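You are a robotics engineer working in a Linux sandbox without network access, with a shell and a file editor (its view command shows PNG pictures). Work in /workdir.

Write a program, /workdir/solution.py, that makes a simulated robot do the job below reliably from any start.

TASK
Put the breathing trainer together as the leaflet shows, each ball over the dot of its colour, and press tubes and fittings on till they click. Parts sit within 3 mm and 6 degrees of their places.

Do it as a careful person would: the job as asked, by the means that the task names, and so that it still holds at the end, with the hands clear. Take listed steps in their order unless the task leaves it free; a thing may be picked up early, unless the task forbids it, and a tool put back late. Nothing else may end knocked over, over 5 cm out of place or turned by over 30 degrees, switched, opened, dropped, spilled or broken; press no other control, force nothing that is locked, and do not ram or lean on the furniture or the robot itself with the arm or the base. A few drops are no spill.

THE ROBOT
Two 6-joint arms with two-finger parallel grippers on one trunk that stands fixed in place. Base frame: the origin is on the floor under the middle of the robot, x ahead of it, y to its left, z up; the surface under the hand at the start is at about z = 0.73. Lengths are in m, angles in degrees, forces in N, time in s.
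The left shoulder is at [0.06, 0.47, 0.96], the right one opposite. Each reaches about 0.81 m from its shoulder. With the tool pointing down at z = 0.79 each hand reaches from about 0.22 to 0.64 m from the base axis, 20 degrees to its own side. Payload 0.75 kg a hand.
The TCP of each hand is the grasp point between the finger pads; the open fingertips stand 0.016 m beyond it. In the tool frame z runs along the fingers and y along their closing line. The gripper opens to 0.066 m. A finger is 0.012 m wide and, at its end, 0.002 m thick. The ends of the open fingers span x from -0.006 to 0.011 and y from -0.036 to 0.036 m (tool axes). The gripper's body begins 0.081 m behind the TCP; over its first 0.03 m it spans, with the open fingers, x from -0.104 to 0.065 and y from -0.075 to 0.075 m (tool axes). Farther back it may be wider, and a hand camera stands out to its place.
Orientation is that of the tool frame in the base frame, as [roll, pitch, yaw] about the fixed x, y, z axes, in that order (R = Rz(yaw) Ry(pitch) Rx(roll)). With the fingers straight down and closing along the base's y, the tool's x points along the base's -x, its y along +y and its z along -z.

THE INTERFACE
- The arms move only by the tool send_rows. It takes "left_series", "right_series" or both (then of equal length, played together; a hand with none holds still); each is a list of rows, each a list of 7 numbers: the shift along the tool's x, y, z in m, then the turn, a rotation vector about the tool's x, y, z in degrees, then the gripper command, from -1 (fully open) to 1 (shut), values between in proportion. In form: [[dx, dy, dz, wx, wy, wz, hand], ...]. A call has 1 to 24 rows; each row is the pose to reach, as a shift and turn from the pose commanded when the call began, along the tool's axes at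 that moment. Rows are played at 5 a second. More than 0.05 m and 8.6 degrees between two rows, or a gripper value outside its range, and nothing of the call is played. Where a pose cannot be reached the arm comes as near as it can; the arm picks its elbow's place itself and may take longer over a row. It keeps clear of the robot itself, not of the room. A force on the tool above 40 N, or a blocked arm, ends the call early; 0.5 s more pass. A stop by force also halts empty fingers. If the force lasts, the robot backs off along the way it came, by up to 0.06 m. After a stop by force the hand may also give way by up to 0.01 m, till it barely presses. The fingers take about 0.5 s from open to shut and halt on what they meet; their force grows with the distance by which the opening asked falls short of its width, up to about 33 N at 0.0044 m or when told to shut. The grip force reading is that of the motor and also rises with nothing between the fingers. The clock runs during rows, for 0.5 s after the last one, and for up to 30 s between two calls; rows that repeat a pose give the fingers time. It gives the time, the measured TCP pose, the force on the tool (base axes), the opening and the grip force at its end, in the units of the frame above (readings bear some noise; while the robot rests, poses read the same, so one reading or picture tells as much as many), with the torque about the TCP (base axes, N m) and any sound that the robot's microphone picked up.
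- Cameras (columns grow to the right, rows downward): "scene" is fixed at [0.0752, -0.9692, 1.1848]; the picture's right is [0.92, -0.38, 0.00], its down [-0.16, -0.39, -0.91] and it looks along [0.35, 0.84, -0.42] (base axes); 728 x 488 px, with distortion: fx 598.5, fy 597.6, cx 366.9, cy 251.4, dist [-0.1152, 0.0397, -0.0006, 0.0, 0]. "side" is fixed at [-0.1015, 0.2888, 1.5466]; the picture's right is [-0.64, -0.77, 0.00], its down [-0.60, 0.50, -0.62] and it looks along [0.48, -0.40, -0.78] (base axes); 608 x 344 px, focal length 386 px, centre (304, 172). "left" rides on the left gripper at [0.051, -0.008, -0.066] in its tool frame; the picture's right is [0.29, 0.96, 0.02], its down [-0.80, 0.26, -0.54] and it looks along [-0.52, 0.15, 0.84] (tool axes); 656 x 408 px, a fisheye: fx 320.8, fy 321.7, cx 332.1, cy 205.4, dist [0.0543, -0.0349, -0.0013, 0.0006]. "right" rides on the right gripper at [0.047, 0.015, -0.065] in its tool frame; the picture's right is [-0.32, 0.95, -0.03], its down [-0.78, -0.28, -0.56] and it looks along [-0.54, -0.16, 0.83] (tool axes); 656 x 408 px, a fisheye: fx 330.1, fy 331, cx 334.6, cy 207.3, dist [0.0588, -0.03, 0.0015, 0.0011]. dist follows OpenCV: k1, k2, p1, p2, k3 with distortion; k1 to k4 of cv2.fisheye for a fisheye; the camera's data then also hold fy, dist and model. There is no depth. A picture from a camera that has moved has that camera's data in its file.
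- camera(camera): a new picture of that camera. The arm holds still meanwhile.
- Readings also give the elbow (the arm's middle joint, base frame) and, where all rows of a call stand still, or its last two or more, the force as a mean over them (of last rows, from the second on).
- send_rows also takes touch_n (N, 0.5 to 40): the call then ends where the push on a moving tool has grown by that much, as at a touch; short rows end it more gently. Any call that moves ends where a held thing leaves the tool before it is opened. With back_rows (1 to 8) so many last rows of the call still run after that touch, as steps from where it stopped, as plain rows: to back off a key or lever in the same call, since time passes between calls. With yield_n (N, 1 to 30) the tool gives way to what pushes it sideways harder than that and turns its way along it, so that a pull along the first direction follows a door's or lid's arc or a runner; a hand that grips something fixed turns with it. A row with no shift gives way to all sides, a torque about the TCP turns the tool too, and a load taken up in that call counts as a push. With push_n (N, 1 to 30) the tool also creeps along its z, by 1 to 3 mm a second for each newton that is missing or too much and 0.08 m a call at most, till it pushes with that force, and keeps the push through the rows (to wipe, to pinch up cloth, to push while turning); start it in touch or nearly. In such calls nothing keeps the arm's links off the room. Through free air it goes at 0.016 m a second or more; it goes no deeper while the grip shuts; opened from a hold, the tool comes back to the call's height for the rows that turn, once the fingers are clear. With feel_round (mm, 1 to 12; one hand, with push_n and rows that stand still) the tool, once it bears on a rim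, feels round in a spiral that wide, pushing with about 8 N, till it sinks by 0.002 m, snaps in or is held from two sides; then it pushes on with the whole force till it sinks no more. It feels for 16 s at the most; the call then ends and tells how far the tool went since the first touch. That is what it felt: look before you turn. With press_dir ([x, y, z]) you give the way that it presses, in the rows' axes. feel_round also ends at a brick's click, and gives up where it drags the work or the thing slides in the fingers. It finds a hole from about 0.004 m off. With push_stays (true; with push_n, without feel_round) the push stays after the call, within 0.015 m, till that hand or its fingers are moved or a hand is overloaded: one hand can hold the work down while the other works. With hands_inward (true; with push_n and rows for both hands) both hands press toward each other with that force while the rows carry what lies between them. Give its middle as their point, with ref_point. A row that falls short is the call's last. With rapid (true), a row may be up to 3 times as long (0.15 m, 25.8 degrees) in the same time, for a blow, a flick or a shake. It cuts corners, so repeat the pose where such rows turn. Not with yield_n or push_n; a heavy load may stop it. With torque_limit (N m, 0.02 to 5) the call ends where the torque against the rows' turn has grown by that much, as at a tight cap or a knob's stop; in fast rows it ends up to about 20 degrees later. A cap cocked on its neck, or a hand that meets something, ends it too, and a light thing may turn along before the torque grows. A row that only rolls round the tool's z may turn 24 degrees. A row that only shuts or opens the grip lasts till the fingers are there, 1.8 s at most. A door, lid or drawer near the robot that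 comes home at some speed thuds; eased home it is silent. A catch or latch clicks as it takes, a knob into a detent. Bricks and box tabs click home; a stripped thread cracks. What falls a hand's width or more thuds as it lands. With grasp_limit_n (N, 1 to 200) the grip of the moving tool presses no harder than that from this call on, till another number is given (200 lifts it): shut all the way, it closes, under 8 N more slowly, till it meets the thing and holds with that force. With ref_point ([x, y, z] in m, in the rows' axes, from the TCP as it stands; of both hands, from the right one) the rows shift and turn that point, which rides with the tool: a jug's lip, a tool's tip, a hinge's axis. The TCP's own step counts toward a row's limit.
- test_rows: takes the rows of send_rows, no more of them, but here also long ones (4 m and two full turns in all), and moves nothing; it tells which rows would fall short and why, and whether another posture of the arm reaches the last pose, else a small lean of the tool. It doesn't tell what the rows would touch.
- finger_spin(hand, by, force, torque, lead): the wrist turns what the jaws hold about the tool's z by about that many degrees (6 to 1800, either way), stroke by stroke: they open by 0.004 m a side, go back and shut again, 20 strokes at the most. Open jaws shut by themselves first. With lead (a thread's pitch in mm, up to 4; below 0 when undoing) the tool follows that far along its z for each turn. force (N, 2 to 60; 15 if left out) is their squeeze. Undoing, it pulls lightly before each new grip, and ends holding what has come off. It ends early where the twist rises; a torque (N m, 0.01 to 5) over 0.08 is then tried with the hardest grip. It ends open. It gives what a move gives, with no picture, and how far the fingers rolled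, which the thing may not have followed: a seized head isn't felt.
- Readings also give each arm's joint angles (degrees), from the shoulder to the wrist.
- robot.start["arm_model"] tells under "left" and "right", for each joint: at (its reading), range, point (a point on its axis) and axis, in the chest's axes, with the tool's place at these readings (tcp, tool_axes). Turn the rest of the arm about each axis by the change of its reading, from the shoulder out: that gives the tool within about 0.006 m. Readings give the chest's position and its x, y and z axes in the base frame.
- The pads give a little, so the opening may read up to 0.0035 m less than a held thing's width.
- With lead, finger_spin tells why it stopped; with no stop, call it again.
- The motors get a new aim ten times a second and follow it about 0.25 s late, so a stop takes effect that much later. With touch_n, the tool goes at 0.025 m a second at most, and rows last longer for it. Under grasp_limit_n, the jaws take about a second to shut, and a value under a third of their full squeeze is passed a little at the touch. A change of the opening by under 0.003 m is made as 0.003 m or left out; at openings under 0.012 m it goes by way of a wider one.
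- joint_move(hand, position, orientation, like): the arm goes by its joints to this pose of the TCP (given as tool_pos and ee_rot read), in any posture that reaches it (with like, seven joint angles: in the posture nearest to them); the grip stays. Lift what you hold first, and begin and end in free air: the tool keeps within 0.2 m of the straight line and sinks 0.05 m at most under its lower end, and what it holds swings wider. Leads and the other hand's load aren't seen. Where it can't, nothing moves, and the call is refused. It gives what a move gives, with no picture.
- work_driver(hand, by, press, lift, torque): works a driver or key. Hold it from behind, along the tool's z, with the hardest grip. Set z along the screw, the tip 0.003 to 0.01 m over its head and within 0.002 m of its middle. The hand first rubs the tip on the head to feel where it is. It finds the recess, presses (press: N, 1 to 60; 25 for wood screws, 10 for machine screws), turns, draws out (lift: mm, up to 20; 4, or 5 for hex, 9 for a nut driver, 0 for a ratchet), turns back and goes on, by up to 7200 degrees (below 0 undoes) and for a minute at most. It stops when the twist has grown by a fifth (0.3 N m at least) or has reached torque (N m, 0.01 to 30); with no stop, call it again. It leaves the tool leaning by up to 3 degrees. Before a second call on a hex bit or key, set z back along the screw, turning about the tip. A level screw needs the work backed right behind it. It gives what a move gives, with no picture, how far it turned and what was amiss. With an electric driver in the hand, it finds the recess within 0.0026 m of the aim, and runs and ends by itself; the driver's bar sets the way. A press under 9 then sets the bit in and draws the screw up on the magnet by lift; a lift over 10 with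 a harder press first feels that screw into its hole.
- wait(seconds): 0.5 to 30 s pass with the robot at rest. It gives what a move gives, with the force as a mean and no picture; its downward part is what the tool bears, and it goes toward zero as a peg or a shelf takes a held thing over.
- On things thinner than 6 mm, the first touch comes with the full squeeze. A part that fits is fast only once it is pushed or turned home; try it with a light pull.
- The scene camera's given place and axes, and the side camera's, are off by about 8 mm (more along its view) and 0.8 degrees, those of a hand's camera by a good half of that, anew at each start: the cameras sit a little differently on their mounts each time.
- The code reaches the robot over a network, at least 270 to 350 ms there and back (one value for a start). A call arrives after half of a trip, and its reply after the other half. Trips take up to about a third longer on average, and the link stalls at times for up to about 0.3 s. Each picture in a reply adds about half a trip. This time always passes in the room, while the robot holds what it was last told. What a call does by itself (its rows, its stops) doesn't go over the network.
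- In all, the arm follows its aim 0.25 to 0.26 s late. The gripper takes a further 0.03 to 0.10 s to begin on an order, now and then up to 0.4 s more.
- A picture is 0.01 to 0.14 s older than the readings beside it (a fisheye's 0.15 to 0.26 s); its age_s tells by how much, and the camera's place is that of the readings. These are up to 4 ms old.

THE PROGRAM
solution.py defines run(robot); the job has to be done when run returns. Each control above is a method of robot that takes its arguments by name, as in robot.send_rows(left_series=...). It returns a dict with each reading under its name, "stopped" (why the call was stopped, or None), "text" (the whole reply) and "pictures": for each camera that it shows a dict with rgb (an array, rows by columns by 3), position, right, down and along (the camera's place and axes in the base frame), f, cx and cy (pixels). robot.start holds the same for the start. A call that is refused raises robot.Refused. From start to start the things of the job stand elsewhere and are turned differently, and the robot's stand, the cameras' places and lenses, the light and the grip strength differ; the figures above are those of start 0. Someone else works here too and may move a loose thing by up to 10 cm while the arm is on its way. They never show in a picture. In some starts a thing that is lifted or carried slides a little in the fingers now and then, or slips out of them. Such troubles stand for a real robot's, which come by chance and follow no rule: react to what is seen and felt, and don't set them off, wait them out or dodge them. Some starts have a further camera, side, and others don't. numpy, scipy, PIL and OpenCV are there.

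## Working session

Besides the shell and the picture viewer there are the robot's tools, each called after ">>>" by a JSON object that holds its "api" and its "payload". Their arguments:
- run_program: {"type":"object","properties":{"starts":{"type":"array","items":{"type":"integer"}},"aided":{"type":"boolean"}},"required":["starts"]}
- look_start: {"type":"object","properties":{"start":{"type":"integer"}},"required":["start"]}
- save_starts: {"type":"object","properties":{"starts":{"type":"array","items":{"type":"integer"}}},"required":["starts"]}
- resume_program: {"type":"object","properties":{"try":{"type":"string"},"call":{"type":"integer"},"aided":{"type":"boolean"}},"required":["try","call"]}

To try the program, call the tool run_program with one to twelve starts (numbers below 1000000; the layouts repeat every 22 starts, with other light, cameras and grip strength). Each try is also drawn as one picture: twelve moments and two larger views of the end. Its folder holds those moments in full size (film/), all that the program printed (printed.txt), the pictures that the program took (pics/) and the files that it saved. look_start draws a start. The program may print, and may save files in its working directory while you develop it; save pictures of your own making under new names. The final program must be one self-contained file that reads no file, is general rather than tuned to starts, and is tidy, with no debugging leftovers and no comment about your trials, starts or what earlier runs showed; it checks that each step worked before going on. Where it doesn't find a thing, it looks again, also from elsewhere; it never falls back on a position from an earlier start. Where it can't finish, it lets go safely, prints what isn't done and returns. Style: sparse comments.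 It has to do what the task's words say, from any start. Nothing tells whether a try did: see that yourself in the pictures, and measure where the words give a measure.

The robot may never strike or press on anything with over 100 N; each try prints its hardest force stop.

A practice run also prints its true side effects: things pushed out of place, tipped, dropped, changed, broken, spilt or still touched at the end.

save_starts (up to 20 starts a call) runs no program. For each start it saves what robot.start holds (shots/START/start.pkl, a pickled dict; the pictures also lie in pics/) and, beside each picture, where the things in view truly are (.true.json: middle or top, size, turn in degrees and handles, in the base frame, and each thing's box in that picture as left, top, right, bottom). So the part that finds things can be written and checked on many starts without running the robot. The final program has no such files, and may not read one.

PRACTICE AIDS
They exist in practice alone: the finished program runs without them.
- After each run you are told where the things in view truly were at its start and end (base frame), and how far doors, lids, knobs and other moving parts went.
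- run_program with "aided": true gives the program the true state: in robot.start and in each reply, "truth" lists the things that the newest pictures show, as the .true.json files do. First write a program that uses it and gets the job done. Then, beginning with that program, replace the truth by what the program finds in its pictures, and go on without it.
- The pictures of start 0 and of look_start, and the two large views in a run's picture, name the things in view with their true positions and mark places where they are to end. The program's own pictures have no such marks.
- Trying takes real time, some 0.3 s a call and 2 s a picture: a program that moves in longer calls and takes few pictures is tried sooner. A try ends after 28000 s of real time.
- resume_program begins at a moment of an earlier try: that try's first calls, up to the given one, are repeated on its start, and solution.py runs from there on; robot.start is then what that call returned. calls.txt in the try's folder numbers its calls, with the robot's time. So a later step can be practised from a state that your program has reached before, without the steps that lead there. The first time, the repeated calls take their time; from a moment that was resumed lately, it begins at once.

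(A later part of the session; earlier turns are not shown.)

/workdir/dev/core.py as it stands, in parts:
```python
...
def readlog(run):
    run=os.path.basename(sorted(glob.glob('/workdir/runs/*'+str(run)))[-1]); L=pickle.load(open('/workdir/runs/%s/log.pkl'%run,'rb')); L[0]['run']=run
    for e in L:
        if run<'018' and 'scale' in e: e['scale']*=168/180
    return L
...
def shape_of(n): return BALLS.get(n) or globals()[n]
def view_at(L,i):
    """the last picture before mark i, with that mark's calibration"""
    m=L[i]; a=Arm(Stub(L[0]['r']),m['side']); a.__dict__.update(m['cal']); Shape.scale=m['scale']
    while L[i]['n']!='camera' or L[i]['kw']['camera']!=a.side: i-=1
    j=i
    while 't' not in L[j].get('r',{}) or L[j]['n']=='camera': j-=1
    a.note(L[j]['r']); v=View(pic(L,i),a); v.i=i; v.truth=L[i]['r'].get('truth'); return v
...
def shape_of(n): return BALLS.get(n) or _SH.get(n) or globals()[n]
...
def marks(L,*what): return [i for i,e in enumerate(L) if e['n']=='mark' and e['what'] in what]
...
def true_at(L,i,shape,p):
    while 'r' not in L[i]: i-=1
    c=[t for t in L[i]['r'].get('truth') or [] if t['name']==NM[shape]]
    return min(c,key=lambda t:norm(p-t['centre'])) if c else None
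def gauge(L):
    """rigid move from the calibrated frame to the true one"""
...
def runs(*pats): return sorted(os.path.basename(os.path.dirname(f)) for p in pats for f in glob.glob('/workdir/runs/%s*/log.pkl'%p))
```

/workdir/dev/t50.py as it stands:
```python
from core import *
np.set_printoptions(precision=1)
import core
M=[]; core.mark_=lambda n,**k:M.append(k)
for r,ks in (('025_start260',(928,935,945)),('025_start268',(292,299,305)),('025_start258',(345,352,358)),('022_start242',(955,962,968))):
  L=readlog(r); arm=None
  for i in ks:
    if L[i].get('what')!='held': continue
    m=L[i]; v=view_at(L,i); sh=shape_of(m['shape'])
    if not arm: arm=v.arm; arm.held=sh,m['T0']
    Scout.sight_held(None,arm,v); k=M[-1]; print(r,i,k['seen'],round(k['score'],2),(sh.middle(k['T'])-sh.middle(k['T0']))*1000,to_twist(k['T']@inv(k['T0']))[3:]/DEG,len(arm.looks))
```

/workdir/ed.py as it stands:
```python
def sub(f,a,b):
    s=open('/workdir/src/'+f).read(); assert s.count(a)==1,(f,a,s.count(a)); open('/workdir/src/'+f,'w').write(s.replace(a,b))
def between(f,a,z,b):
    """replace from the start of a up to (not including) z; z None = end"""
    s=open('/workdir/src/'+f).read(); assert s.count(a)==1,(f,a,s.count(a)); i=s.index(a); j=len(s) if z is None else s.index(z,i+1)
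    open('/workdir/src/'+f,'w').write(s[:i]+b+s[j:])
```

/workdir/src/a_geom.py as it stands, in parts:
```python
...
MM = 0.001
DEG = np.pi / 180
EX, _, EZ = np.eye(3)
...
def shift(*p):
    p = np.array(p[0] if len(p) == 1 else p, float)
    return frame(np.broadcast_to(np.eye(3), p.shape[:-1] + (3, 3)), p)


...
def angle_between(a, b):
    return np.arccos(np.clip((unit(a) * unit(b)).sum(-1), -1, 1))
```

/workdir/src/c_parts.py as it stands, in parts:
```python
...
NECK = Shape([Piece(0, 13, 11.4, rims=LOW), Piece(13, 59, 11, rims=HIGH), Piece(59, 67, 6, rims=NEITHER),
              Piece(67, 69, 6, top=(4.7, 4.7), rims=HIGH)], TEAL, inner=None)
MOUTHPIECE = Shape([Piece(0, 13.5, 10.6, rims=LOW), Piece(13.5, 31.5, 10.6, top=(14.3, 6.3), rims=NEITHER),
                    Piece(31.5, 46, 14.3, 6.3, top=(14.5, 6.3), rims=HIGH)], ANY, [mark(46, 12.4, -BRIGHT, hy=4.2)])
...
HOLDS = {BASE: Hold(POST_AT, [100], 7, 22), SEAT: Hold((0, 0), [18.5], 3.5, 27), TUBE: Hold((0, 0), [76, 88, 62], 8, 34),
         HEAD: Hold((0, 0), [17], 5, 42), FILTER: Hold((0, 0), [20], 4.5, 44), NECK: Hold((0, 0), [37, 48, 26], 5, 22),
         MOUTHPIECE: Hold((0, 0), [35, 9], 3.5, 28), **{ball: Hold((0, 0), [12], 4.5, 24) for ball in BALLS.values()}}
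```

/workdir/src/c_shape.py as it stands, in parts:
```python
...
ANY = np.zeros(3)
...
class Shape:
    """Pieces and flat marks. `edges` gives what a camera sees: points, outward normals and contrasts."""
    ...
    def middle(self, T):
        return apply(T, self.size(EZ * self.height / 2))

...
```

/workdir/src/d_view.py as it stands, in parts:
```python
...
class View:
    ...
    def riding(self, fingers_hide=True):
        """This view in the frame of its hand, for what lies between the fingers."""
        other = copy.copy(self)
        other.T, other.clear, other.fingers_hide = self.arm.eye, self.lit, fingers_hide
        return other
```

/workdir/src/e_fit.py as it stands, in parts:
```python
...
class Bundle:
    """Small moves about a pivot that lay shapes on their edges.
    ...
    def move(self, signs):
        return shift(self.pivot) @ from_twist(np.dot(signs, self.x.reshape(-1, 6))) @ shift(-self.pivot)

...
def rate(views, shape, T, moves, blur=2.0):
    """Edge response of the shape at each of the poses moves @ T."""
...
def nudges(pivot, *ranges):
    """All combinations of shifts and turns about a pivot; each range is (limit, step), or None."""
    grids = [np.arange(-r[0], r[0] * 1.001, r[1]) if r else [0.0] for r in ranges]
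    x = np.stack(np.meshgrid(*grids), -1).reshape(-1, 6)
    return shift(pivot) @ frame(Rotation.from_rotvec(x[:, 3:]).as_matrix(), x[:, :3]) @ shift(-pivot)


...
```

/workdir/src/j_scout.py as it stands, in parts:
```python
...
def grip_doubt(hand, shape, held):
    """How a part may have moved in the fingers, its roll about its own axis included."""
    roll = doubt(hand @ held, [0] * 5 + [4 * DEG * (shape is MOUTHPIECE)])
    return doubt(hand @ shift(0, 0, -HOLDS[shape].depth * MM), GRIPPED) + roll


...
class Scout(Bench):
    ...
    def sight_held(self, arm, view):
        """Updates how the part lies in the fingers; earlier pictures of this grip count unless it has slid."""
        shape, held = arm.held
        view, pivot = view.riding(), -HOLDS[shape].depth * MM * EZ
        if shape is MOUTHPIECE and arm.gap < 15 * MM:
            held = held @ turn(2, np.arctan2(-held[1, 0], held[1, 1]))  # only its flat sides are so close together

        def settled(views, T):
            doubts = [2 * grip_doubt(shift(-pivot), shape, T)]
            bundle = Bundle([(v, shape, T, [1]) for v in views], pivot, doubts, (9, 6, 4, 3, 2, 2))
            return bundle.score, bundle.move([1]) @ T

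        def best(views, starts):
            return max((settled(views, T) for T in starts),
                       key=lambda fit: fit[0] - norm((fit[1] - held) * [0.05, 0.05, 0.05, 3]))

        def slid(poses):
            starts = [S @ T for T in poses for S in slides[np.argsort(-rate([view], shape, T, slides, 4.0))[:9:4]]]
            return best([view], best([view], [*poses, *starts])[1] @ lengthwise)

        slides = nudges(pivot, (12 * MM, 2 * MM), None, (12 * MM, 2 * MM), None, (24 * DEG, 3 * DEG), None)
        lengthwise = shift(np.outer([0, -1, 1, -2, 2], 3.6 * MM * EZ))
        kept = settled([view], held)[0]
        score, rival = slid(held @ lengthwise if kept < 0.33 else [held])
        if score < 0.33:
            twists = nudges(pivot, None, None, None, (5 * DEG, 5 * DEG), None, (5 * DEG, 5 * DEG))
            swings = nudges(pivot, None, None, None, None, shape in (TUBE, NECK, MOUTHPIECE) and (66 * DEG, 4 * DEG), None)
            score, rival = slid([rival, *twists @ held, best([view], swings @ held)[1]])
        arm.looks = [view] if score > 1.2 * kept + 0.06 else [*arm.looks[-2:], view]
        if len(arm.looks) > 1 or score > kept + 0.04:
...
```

```bash
cd /workdir/dev; cat > t51.py <<'EOF'
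# margin of true over false held fits, by variant
from core import *
from multiprocessing import Pool
cv2.setNumThreads(1)
def half(v):
    o=copy.copy(v); o.rgb=cv2.resize(v.rgb,None,fx=.5,fy=.5,interpolation=cv2.INTER_AREA); o.clear=np.ascontiguousarray(v.clear[::2,::2]*v.clear[1::2,1::2]); o.f=v.f/2; o.c=(v.c-.5)/2; return o
def margin(view,shape,sh0,held):
    pivot=-HOLDS[sh0].depth*MM*EZ
    def settled(T):
        b=Bundle([(view,shape,T,[1])],pivot,[2*grip_doubt(shift(-pivot),sh0,T)],(9,6,4,3,2,2)); return b.score,b.move([1])@T,b.support,b.seen
    slides=nudges(pivot,(18*MM,2*MM),None,(18*MM,2*MM),None,(24*DEG,4*DEG),None)
    fits=[settled(S@held) for S in [np.eye(4),*slides[np.argsort(-rate([view],shape,held,slides,4.0))[:60:6]]]]+[settled(held@shift(0,0,d*MM)) for d in (-22,-15,-8,-3.6,3.6,8,15,22)]
    far=lambda T:norm(sh0.middle(T)-sh0.middle(held))>5*MM or angle_between(T[:3,2],held[:3,2])>10*DEG
    t=max([f for f in fits if not far(f[1])] or [fits[0]],key=lambda f:f[0])
    return t[0],max([f[0] for f in fits if far(f[1])]+[0]),max([f[2]/(max(f[3],t[3])+10) for f in fits if far(f[1])]+[0]),t[1]
def one(run):
    L=readlog(run); out=[]; G=gauge(L)
    for i in marks(L,'held'):
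        m=L[i]; sh=shape_of(m['shape'])
        if m['shape'] not in sys.argv[1]: continue
        v=view_at(L,i).riding(); H=G@m['pose']; t=true_at(L,i,sh,sh.middle(H@m['T'])); T=m['T'] if m['score']>.33 else m['T0']
        if not t or norm(sh.middle(H@T)-t['centre'])>.004: continue
        inner=Shape(sh.pieces,sh.contrast,sh.marks,sh.bands); anyc=Shape(sh.pieces,ANY,sh.marks,sh.bands)
        r=[margin(v,sh,sh,T),margin(half(v),sh,sh,T)]+([margin(half(v),inner,sh,T),margin(half(v),anyc,sh,T)] if sh is NECK else [])
        out.append([(*a[:3],norm(sh.middle(H@a[3])-t['centre'])*1000,abs(angle_between((H@a[3])[:3,2],EZ)/DEG-90)-abs(t['tilt']-90)) for a in r])
    return out
if __name__=='__main__':
    A=np.array(sum(Pool(2).map(one,runs(*sys.argv[2:]),1),[])); print(sys.argv[1],A.shape)
    for a in A.transpose(1,0,2): print('true mean %.2f min %.2f; margin mean %.2f worst'%(a[:,0].mean(),a[:,0].min(),(a[:,0]-a[:,1]).mean()),np.sort(a[:,0]-a[:,1])[:4],np.sort(a[:,0]-a[:,2])[:4],'err %.2f tilt %.2f'%tuple(np.sqrt((a[:,3:]**2).mean(0))))
EOF
export OMP_NUM_THREADS=1; python t51.py NECK 020 022 025; for s in MOUTHPIECE FILTER HEAD; do python t51.py $s 020 022 025; done; python t51.py SEAT 025;  python t51.py TUBE 022
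```

```text
NECK (74, 4, 5)
true mean 0.47 min 0.22; margin mean 0.13 worst [-0.19 -0.1  -0.02 -0.02] [-0.11 -0.04 -0.02 -0.01] err 2.22 tilt 1.64
true mean 0.59 min 0.31; margin mean 0.17 worst [-0.05  0.02  0.02  0.03] [-0.04  0.02  0.03  0.03] err 2.01 tilt 1.61
true mean 0.59 min 0.39; margin mean 0.17 worst [0.03 0.04 0.04 0.05] [0.03 0.04 0.04 0.06] err 2.16 tilt 1.67
true mean 0.69 min 0.60; margin mean 0.16 worst [0.03 0.07 0.07 0.08] [0.03 0.07 0.08 0.08] err 2.03 tilt 1.66
MOUTHPIECE (73, 2, 5)
true mean 0.69 min 0.50; margin mean 0.27 worst [0.08 0.12 0.13 0.14] [0.08 0.13 0.18 0.18] err 1.35 tilt 0.69
true mean 0.71 min 0.50; margin mean 0.20 worst [0.   0.01 0.02 0.02] [0.   0.01 0.02 0.03] err 1.44 tilt 1.57
FILTER (69, 2, 5)
true mean 0.53 min 0.43; margin mean 0.24 worst [0.1  0.12 0.12 0.13] [0.13 0.15 0.16 0.16] err 1.07 tilt 0.97
true mean 0.55 min 0.46; margin mean 0.19 worst [0.01 0.03 0.04 0.06] [0.09 0.11 0.11 0.12] err 1.13 tilt 1.03
HEAD (66, 2, 5)
true mean 0.72 min 0.64; margin mean 0.15 worst [0.02 0.06 0.07 0.07] [0.04 0.07 0.07 0.07] err 2.39 tilt 1.06
true mean 0.77 min 0.68; margin mean 0.09 worst [0.02 0.03 0.03 0.03] [0.02 0.03 0.03 0.03] err 2.38 tilt 1.07
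SEAT (90, 2, 5)
true mean 0.64 min 0.46; margin mean 0.34 worst [0.09 0.09 0.12 0.16] [0.11 0.12 0.12 0.16] err 1.13 tilt 1.62
true mean 0.68 min 0.45; margin mean 0.29 worst [-0.03  0.04  0.05  0.08] [0.01 0.06 0.11 0.12] err 1.12 tilt 1.65
TUBE (90, 2, 5)
true mean 0.52 min 0.33; margin mean 0.17 worst [0.04 0.04 0.08 0.08] [0.04 0.07 0.11 0.11] err 1.57 tilt 0.44
true mean 0.57 min 0.41; margin mean 0.12 worst [0.01 0.02 0.03 0.04] [0.03 0.05 0.06 0.07] err 1.76 tilt 0.58
```

```bash
cd /workdir/dev; sed -i 's/margin(half(v),inner,sh,T),margin(half(v),anyc,sh,T)/margin(v,inner,sh,T),margin(v,anyc,sh,T)/' t51.py; export OMP_NUM_THREADS=1; python t51.py NECK 020 022 025 | tail -2
```

```text
true mean 0.47 min 0.28; margin mean 0.13 worst [-0.01 -0.    0.01  0.01] [-0.01  0.01  0.02  0.02] err 2.26 tilt 1.63
true mean 0.58 min 0.51; margin mean 0.14 worst [0.02 0.03 0.03 0.05] [0.02 0.03 0.03 0.06] err 2.22 tilt 1.64
```

```bash
cd /workdir; cat > e_.py <<'EOF'
from ed import *
sub('j_scout.py','''        if shape is MOUTHPIECE and arm.gap < 15 * MM:
''','''        model = Shape(NECK.pieces) if shape is NECK else shape
        if shape is MOUTHPIECE and arm.gap < 15 * MM:
''')
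sub('j_scout.py','Bundle([(v, shape, T, [1]) for v in views], pivot, doubts, (9','Bundle([(v, model, T, [1]) for v in views], pivot, doubts, (9')
sub('j_scout.py','''            starts = [S @ T for T in poses for S in slides[np.argsort(-rate([view], shape, T, slides, 4.0))[:9:4]]]
''','''            starts = [S @ T for T in poses for blur, moves in slides.items()
                      for S in moves[np.argsort(-rate([view], model, T, moves, blur))[:9:4]]]
''')
sub('j_scout.py','''        slides = nudges(pivot, (12 * MM, 2 * MM), None, (12 * MM, 2 * MM), None, (24 * DEG, 3 * DEG), None)
''','''        slides = {2 * k: nudges(pivot, (6 * k * MM, k * MM), None, (6 * k * MM, k * MM), None, (12 * k * DEG, 1.5 * k * DEG), None)
                  for k in (0.75, 2)}
''')
EOF
python e_.py; cd dev; export OMP_NUM_THREADS=1; python t50.py;  timeout 578 python t24.py 0 022 025; timeout 578 python t24.py 7 025
```

```text
025_start260 928 0.56 0.6 [ 0.5  0.8 -0.2] [-0.1 -0.7 -0.1] 1
025_start260 935 0.57 0.57 [ 0.2  0.  -0.3] [0.1 0.1 0.4] 2
025_start260 945 0.59 0.59 [ 0.   0.  -0.1] [-0.  0. -0.] 3
025_start268 292 0.45 0.45 [-0.  -0.3 -0.1] [-0.4  0.  -0.7] 1
025_start268 299 0.42 0.43 [-1.9  0.3  1.1] [0.4 0.1 0.7] 2
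025_start268 305 0.37 0.37 [0.8 0.2 0. ] [-0.3  1.2 -0.4] 3
025_start258 345 0.3 0.5 [ 1.8 -2.3 -5.1] [2.  3.1 1.9] 1
025_start258 352 0.48 0.48 [-0.2  0.7 -0.3] [-0.8 -0.4 -0.7] 2
025_start258 358 0.53 0.52 [-0.7 -0.2 -0.7] [ 0.1 -1.5  0.1] 3
022_start242 962 0.57 0.57 [ 0.3  0.2 -0.5] [-0.1  0.1 -0.1] 1
022_start242 968 0.56 0.55 [-0.  0. -0.] [-0. -0. -0.] 2
749 0.29759679572763686
BALL 156 mean [-0.2  0.2  0.9] sd [0.6 0.6 0.6] tilt rms 0.00 score 0.48 min 0.34 bad 
FILTE 51 mean [ 0.2  0.3 -0.4] sd [0.5 0.4 0.6] tilt rms 0.98 score 0.52 min 0.42 bad 
HEAD 51 mean [ 0.2 -0.   1.5] sd [1.1 0.7 0.7] tilt rms 0.96 score 0.71 min 0.62 bad 
MOUTH 57 mean [-0.1 -0.1 -0. ] sd [0.7 0.6 0.8] tilt rms 0.79 score 0.69 min 0.50 bad 
NECK 56 mean [ 0.5  0.2 -1.4] sd [0.8 0.7 1.3] tilt rms 1.33 score 0.58 min 0.51 bad 
SEAT 181 mean [ 0.4  0.1 -0.3] sd [0.6 0.5 0.5] tilt rms 1.29 score 0.64 min 0.33 bad 253:148 253:148 253:161 253:204 253:210
TUBE 197 mean [ 0.5  0.1 -0.7] sd [0.7 0.7 0.8] tilt rms 0.63 score 0.51 min 0.31 bad 260:572 268:305
365 0.44986301369863013
BALL 75 mean [-0.2  0.2  0.8] sd [0.6 0.4 0.6] tilt rms 0.00 score 0.48 min 0.36 bad 
FILTE 24 mean [ 0.2  0.3 -0.3] sd [0.5 0.4 0.8] tilt rms 0.99 score 0.52 min 0.44 bad 
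HEAD 24 mean [-0.1  0.1  1.4] sd [1.7 0.6 0.7] tilt rms 0.66 score 0.70 min 0.64 bad 265:600
MOUTH 22 mean [-0.1 -0.1  0.2] sd [0.7 0.5 0.7] tilt rms 0.61 score 0.69 min 0.51 bad 
NECK 24 mean [ 0.3  0.2 -1.2] sd [0.8 0.9 1.3] tilt rms 1.13 score 0.57 min 0.50 bad 
SEAT 90 mean [ 0.4 -0.1 -0.2] sd [0.7 0.5 0.6] tilt rms 1.61 score 0.64 min 0.46 bad 253:148 253:161 253:204 253:210
TUBE 106 mean [ 0.4 -0.  -0.6] sd [0.7 0.7 0.7] tilt rms 0.78 score 0.50 min 0.31 bad 260:572 265:318
```

```bash
cd /workdir; cat mk.sh; cat order.txt 2>/dev/null || cat src/order.txt; wc -l src/*.py; ls; ls dev
```

```text
#!/bin/bash
cd /workdir; (cd src; cat $(cat order.txt)) > solution.py; for f in "$@"; do cat dev/$f.py >> solution.py; done; python -c "import ast;ast.parse(open('/workdir/solution.py').read())"
a_geom.py b_kin.py c_arm.py c_shape.py c_parts.py d_view.py e_fit.py f_calib.py g_find.py h_plan.py i_bench.py j_scout.py k_carry.py l_job.py
    85 src/a_geom.py
    57 src/b_kin.py
   222 src/c_arm.py
    46 src/c_parts.py
   184 src/c_shape.py
    95 src/d_view.py
   149 src/e_fit.py
   114 src/f_calib.py
   188 src/g_find.py
   152 src/h_plan.py
    84 src/i_bench.py
   242 src/j_scout.py
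   250 src/k_carry.py
   221 src/l_job.py
  2089 total
__pycache__
dev
e1.py
e_.py
ed.py
mk.sh
pics
runs
shots
solution.py
src
src_old3
src_old4
src_old5
src_old6
src_old7
src_old8
start0
tmp
b1.py
b2.py
base_m.pkl
cl.py
core.py
dry.py
e1.pkl
e1.py
e2.py
e3.py
f1.py
fake.py
fing.pkl
g1.py
h.py
he.py
hv.py
k1.py
k2.py
k3.py
k4.py
kin0.py
lay.py
lint.py
log.py
m1.py
m2.py
m3.py
m4.py
mem.py
mf.py
p1.py
pk.py
pr.py
rep.py
rs.py
sh.py
sj.py
sl.py
snd.py
spots.txt
state.py
sv.py
t1.py
t10.py
t11.py
t12.py
t13.py
t14.py
t15.py
t16.py
t17.py
t18.py
t2.py
t20.py
t21.py
t22.py
t23.py
t24.py
t25.py
t26.py
t27.py
t28.py
t29.py
t3.py
t30.py
t31.py
t32.py
t33.py
t34.py
t35.py
t36.py
t37.py
t38.py
t39.py
t4.py
t40.py
t41.py
t42.py
t43.py
t44.py
t45.py
t46.py
t47.py
t48.py
t49.py
t5.py
t50.py
t51.py
t6.py
t7.py
t8.py
t9.py
tr.py
tv.py
v0.py
x0.py
x1.py
x10.py
x2.py
x3.py
x4.py
x5.py
x6.py
x7.py
x8.py
x9.py
xs.py
zc.py
```

```bash
cd /workdir; cat src/l_job.py
```

```text
# ---------------------------------------------------------------- the job

# A part's place on the base, how far above it the part first meets the trainer, and whether it has to click.
Step = namedtuple("Step", "name shape home entry clicks")

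# Where to try a part, along and across the arm's reach; a hand that bears down slides outward.
PECKS = np.array([(-0.5, 0), (-1.8, 0), (-0.8, 2), (-0.8, -2), (1.5, 0), (-3.2, 1.5), (-3.2, -1.5)]) * MM


def leaflet(colours):
    def step(name, shape, at, z, entry, clicks=True):
        return Step(name, shape, shift(BASE.size([*at, z])), BASE.size(entry), clicks)

    return [*[step(f"seat for the {name} ball", SEAT, at, 18, 8, False) for name, at in zip(colours, COLLARS)],
            *[step(f"tube for the {name} ball", TUBE, at, 18, 22) for name, at in zip(colours, COLLARS)],
            *[step(f"{name} ball", BALLS[name], at, 37.7, 79, False) for name, at in zip(colours, COLLARS)],
            step("head", HEAD, (-1.2, 20), 110, 9), step("filter", FILTER, SPIGOT_AT, 26, 9),
            step("neck", NECK, SPIGOT_AT, 52.8, 11.3), step("mouthpiece", MOUTHPIECE, SPIGOT_AT, 111.8, 10)]


def last_held(step):
    """Where on the base the hand lets go of the part: a ball at the top of its tube."""
    return raised(step.home, step.entry * isinstance(step.shape, Ball))


class Job(Carrier):
    def approach(self, arm, step, joint):
        """Brings the held part over its place; gives the pose on the base in which it is to go there."""
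        for _ in range(3):
            held = arm.held[1]
            cost, pose, q = self.placing(arm, step.shape, inv(held), self.base @ last_held(step))
            if not np.isfinite(cost):
                self.put_aside(arm, self.base @ last_held(step))
                raise Trouble("the place is out of reach with this grip")
            goal = inv(self.base) @ pose
            self.park(self.other(arm))
            self.travel(arm, arm.solve(raised(pose @ inv(held), joint[2] - last_held(step)[2, 3] + 40 * MM), q))
            self.align(arm, joint, 1)
            if norm(to_twist(arm.held[1] @ inv(held))[3:]) < 6 * DEG:
                break
        return goal

    def insert(self, arm, step):
        """Puts the held part in its place, presses it home if it has to click, and lets go."""
        joint, clicks = raised(step.home, step.entry)[:3, 3], self.clicks()
        goal = self.approach(arm, step, joint)
        gap = arm.gap

        def hand(height, offset=(0, 0)):
            T = raised(self.base @ goal @ inv(arm.held[1]), height)
            return shift(arm.outward(T[:3, 3], *offset)) @ T

        if isinstance(step.shape, Ball):
            arm.lower(hand(14 * MM), 3 * MM)
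            self.align(arm, joint, 1)
            arm.lower(hand(0), 1.5 * MM)
        else:
            arm.lower(self.vetted(arm, hand(step.entry + 9 * MM)), 3 * MM)
            for k, offset in enumerate(PECKS):
                self.align(arm, joint, 2 + (k == 1) - (step.shape in (SEAT, FILTER) and k < 2))
                self.vetted(arm, hand(2 * MM))
                arm.lower(hand(step.entry + 2.5 * MM, offset), 0.8 * MM)
                mark_('peck', k=k, shape=step.shape, home=step.home, T=hand(0, offset), arm=arm)
                if arm.sink(hand(0, offset), arm.held[1][:3, 3]) < min(6 * MM, step.entry - 3.5 * MM) or self.clicks() > clicks:
                    break
                mark_('stuck', k=k, shape=step.shape, home=step.home, T=hand(0, offset), arm=arm)
                arm.rise(step.entry + 10 * MM - (arm.pose() - hand(0))[2, 3])
                if k == len(PECKS) - 1 or arm.gap < gap - 1.3 * MM:
                    self.put_aside(arm, self.base @ goal)
                    raise Trouble("the part does not go on")
            mark_('sunk', k=k, shape=step.shape, home=step.home, T=hand(0, offset), arm=arm)
            for k in range(3 * step.clicks):
                if k:
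                    self.align(arm, joint, 2)
                    if norm(to_twist(inv(arm.pose()) @ hand(0))[3:]) > 6 * DEG:
                        break
                    arm.glide(hand(0), speed=0.015, free=False)
                    arm.sway(hand(0), arm.held[1][:3, 3], 1.5 * MM, 5)
                if self.clicks() > clicks or arm.press(arm.held[1][:3, 3]):
                    break
        mark_('let', k=0, shape=step.shape, home=step.home, T=hand(0), arm=arm)
        self.leave(arm)

    def thumb(self, step):
        """Presses a part that stands in its place home with the fingertips, a tube from inside; true if it clicked."""
        shape = step.shape
        gap, depth = (12 * MM, 13 * MM) if shape is TUBE else (0, 0)
        spins = np.arange(90, 450, 180 if shape is MOUTHPIECE else 15) * DEG
        top = self.base @ raised(step.home, shape.size(shape.height) - depth)
        T = top @ turn(2, spins)[:, None] @ turn(1, np.pi + np.arange(-40, 41, 10) * DEG)
        choices = []
        for arm in self.arms:
            cost, q = self.space().descent(arm, T, hand_spheres(gap))
            cost += (angle_between(T[..., :3, 2], -EZ) / (20 * DEG)) ** 2
            best = np.unravel_index(cost.argmin(), cost.shape)
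            choices.append((cost[best], arm, inv(self.base) @ T[best], q[best]))
        cost, arm, hand, q = min(choices, key=lambda c: c[0])
        if not np.isfinite(cost):
            raise Trouble("no hand can press the part home")
        self.fitted.append((shape, raised(step.home, MM)))
        try:
            self.park(self.other(arm))
            self.travel(arm, arm.solve(raised(self.base @ hand, LIFTS[-1]), q))
            arm.open(WIDEST)
            fit = self.sight_trainer(self.picture(arm), self.base)
        finally:
            self.fitted.pop()
        self.base = fit.T if fit else self.base
        arm.open(gap)
        arm.lower(raised(self.base @ hand, 30 * MM), 1.5 * MM)
        met = 3 * MM < arm.sink(raised(self.base @ hand, -10 * MM), np.zeros(3), radii=()) < 20 * MM
        clicked = met and arm.press(np.zeros(3))
        mark_('let', k=9, shape=step.shape, home=step.home, T=self.base @ hand, arm=arm)
        arm.open(0)
        arm.rise(LIFTS[-1])
        return clicked

    def holder(self):
        return next((arm for arm in self.arms if arm.held), None)

    def working(self):
        return self.holder() or min(self.arms, key=lambda arm: arm.pose()[2, 3])

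    def back_off(self):
        for arm in self.arms * 2:
            if self.space().clearance(arm.pose(), hand_spheres(arm.gap)) < 25 * MM:
                arm.rise(45 * MM)

    def search(self, step, attempt, point):
        """Looks the table over anew, and closely round a point; true if the part turns out to stand in its place."""
        arm = self.arms[step.shape in STOCK["right"]]
        views = self.overview(arm, 0.01 * min(attempt, 4))
        views += self.look_round(arm, np.r_[point[:2], self.table], 0.28, self.dice.normal((0.2, 0), 0.3, (2, 2)))
        if step.shape not in self.take_stock(views, STOCK[arm.side], AREAS[arm.side]):
            return False
        if self.handled and self.at_home(arm, step.shape, step.home):
            return True
        other = self.other(arm)
        self.take_stock(views + self.overview(other, 0.01 * min(attempt, 4)), [step.shape], TABLE, attempt > 1)
        return False

    def regain(self, step, attempt):
        """Gets its bearings after something went wrong; true if the part turns out to stand in its place."""
        arm = self.working()
        point = arm.pose()[:3, 3]
        self.back_off()
        self.find_base(self.other(arm) if arm.held else arm)
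        if not arm.held and self.search(step, attempt, point):
            return True
        astray = self.awkward(self.base) > self.settled + 2 and self.unfitted(HEAD)
        if arm.held and (astray or attempt % 3 == 0):
            self.put_aside(arm, self.base @ last_held(step))
        if astray:
            self.shift_base()
        return False

    def fit(self, step):
        problem, clicks, self.handled = None, self.clicks(), False
        for attempt in range(8):
            try:
                mark_('attempt', job=self, name=step.name, attempt=attempt, problem=problem)
                if step.clicks and self.clicks() > clicks:
                    if self.holder():
                        self.leave(self.holder())
                    return self.back_off()
                if not attempt or not self.regain(step, attempt):
                    arm = self.holder() or self.fetch(step.shape, self.base @ last_held(step))
                    self.insert(arm, step)
                    if not step.clicks and not self.at_home(arm, step.shape, step.home):
                        raise Trouble("it does not show in its place")
                if not step.clicks or self.clicks() > clicks or self.thumb(step):
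                    return
                raise Trouble("it does not click")
            except (Trouble, self.robot.Refused) as error:
                problem = error
        raise Trouble(problem)

    def prepare(self):
        """Surveys the table and brings the base within reach; gives the colours of its dots."""
        for attempt in range(4):
            try:
                colours = self.survey(0.03 * bool(attempt))
                mark_('survey', job=self)
                self.shift_base()
                return colours
            except (Trouble, self.robot.Refused) as error:
                problem = error
                mark_('note', text=str(error))
                self.let_go()
        raise Trouble(problem)

    def let_go(self):
        """Sets down whatever a hand still holds and lifts the hands off the table."""
        for arm in self.arms:
            with contextlib.suppress(Trouble, self.robot.Refused):
                if arm.held and arm.held[0] is not BASE:
                    self.put_aside(arm, self.base)
            with contextlib.suppress(Trouble, self.robot.Refused):
                self.put_down_here(arm)
                self.back_off()


def run(robot):
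    job = Job(robot)
    steps = leaflet(COLOURS)
    try:
        steps = leaflet(job.prepare())
        for step in steps:
            job.fit(step)
            job.fitted.append((step.shape, step.home))
        job.find_base(job.working())
        print("The trainer is put together.")
    except Trouble as problem:
        left = [step.name for step in steps[len(job.fitted):]] + ["final check"]
        print(f"Not done: {', '.join(left)} ({problem}).")
        job.let_go()
    for arm in job.arms:
        with contextlib.suppress(Trouble, robot.Refused):
            job.park(arm)
```

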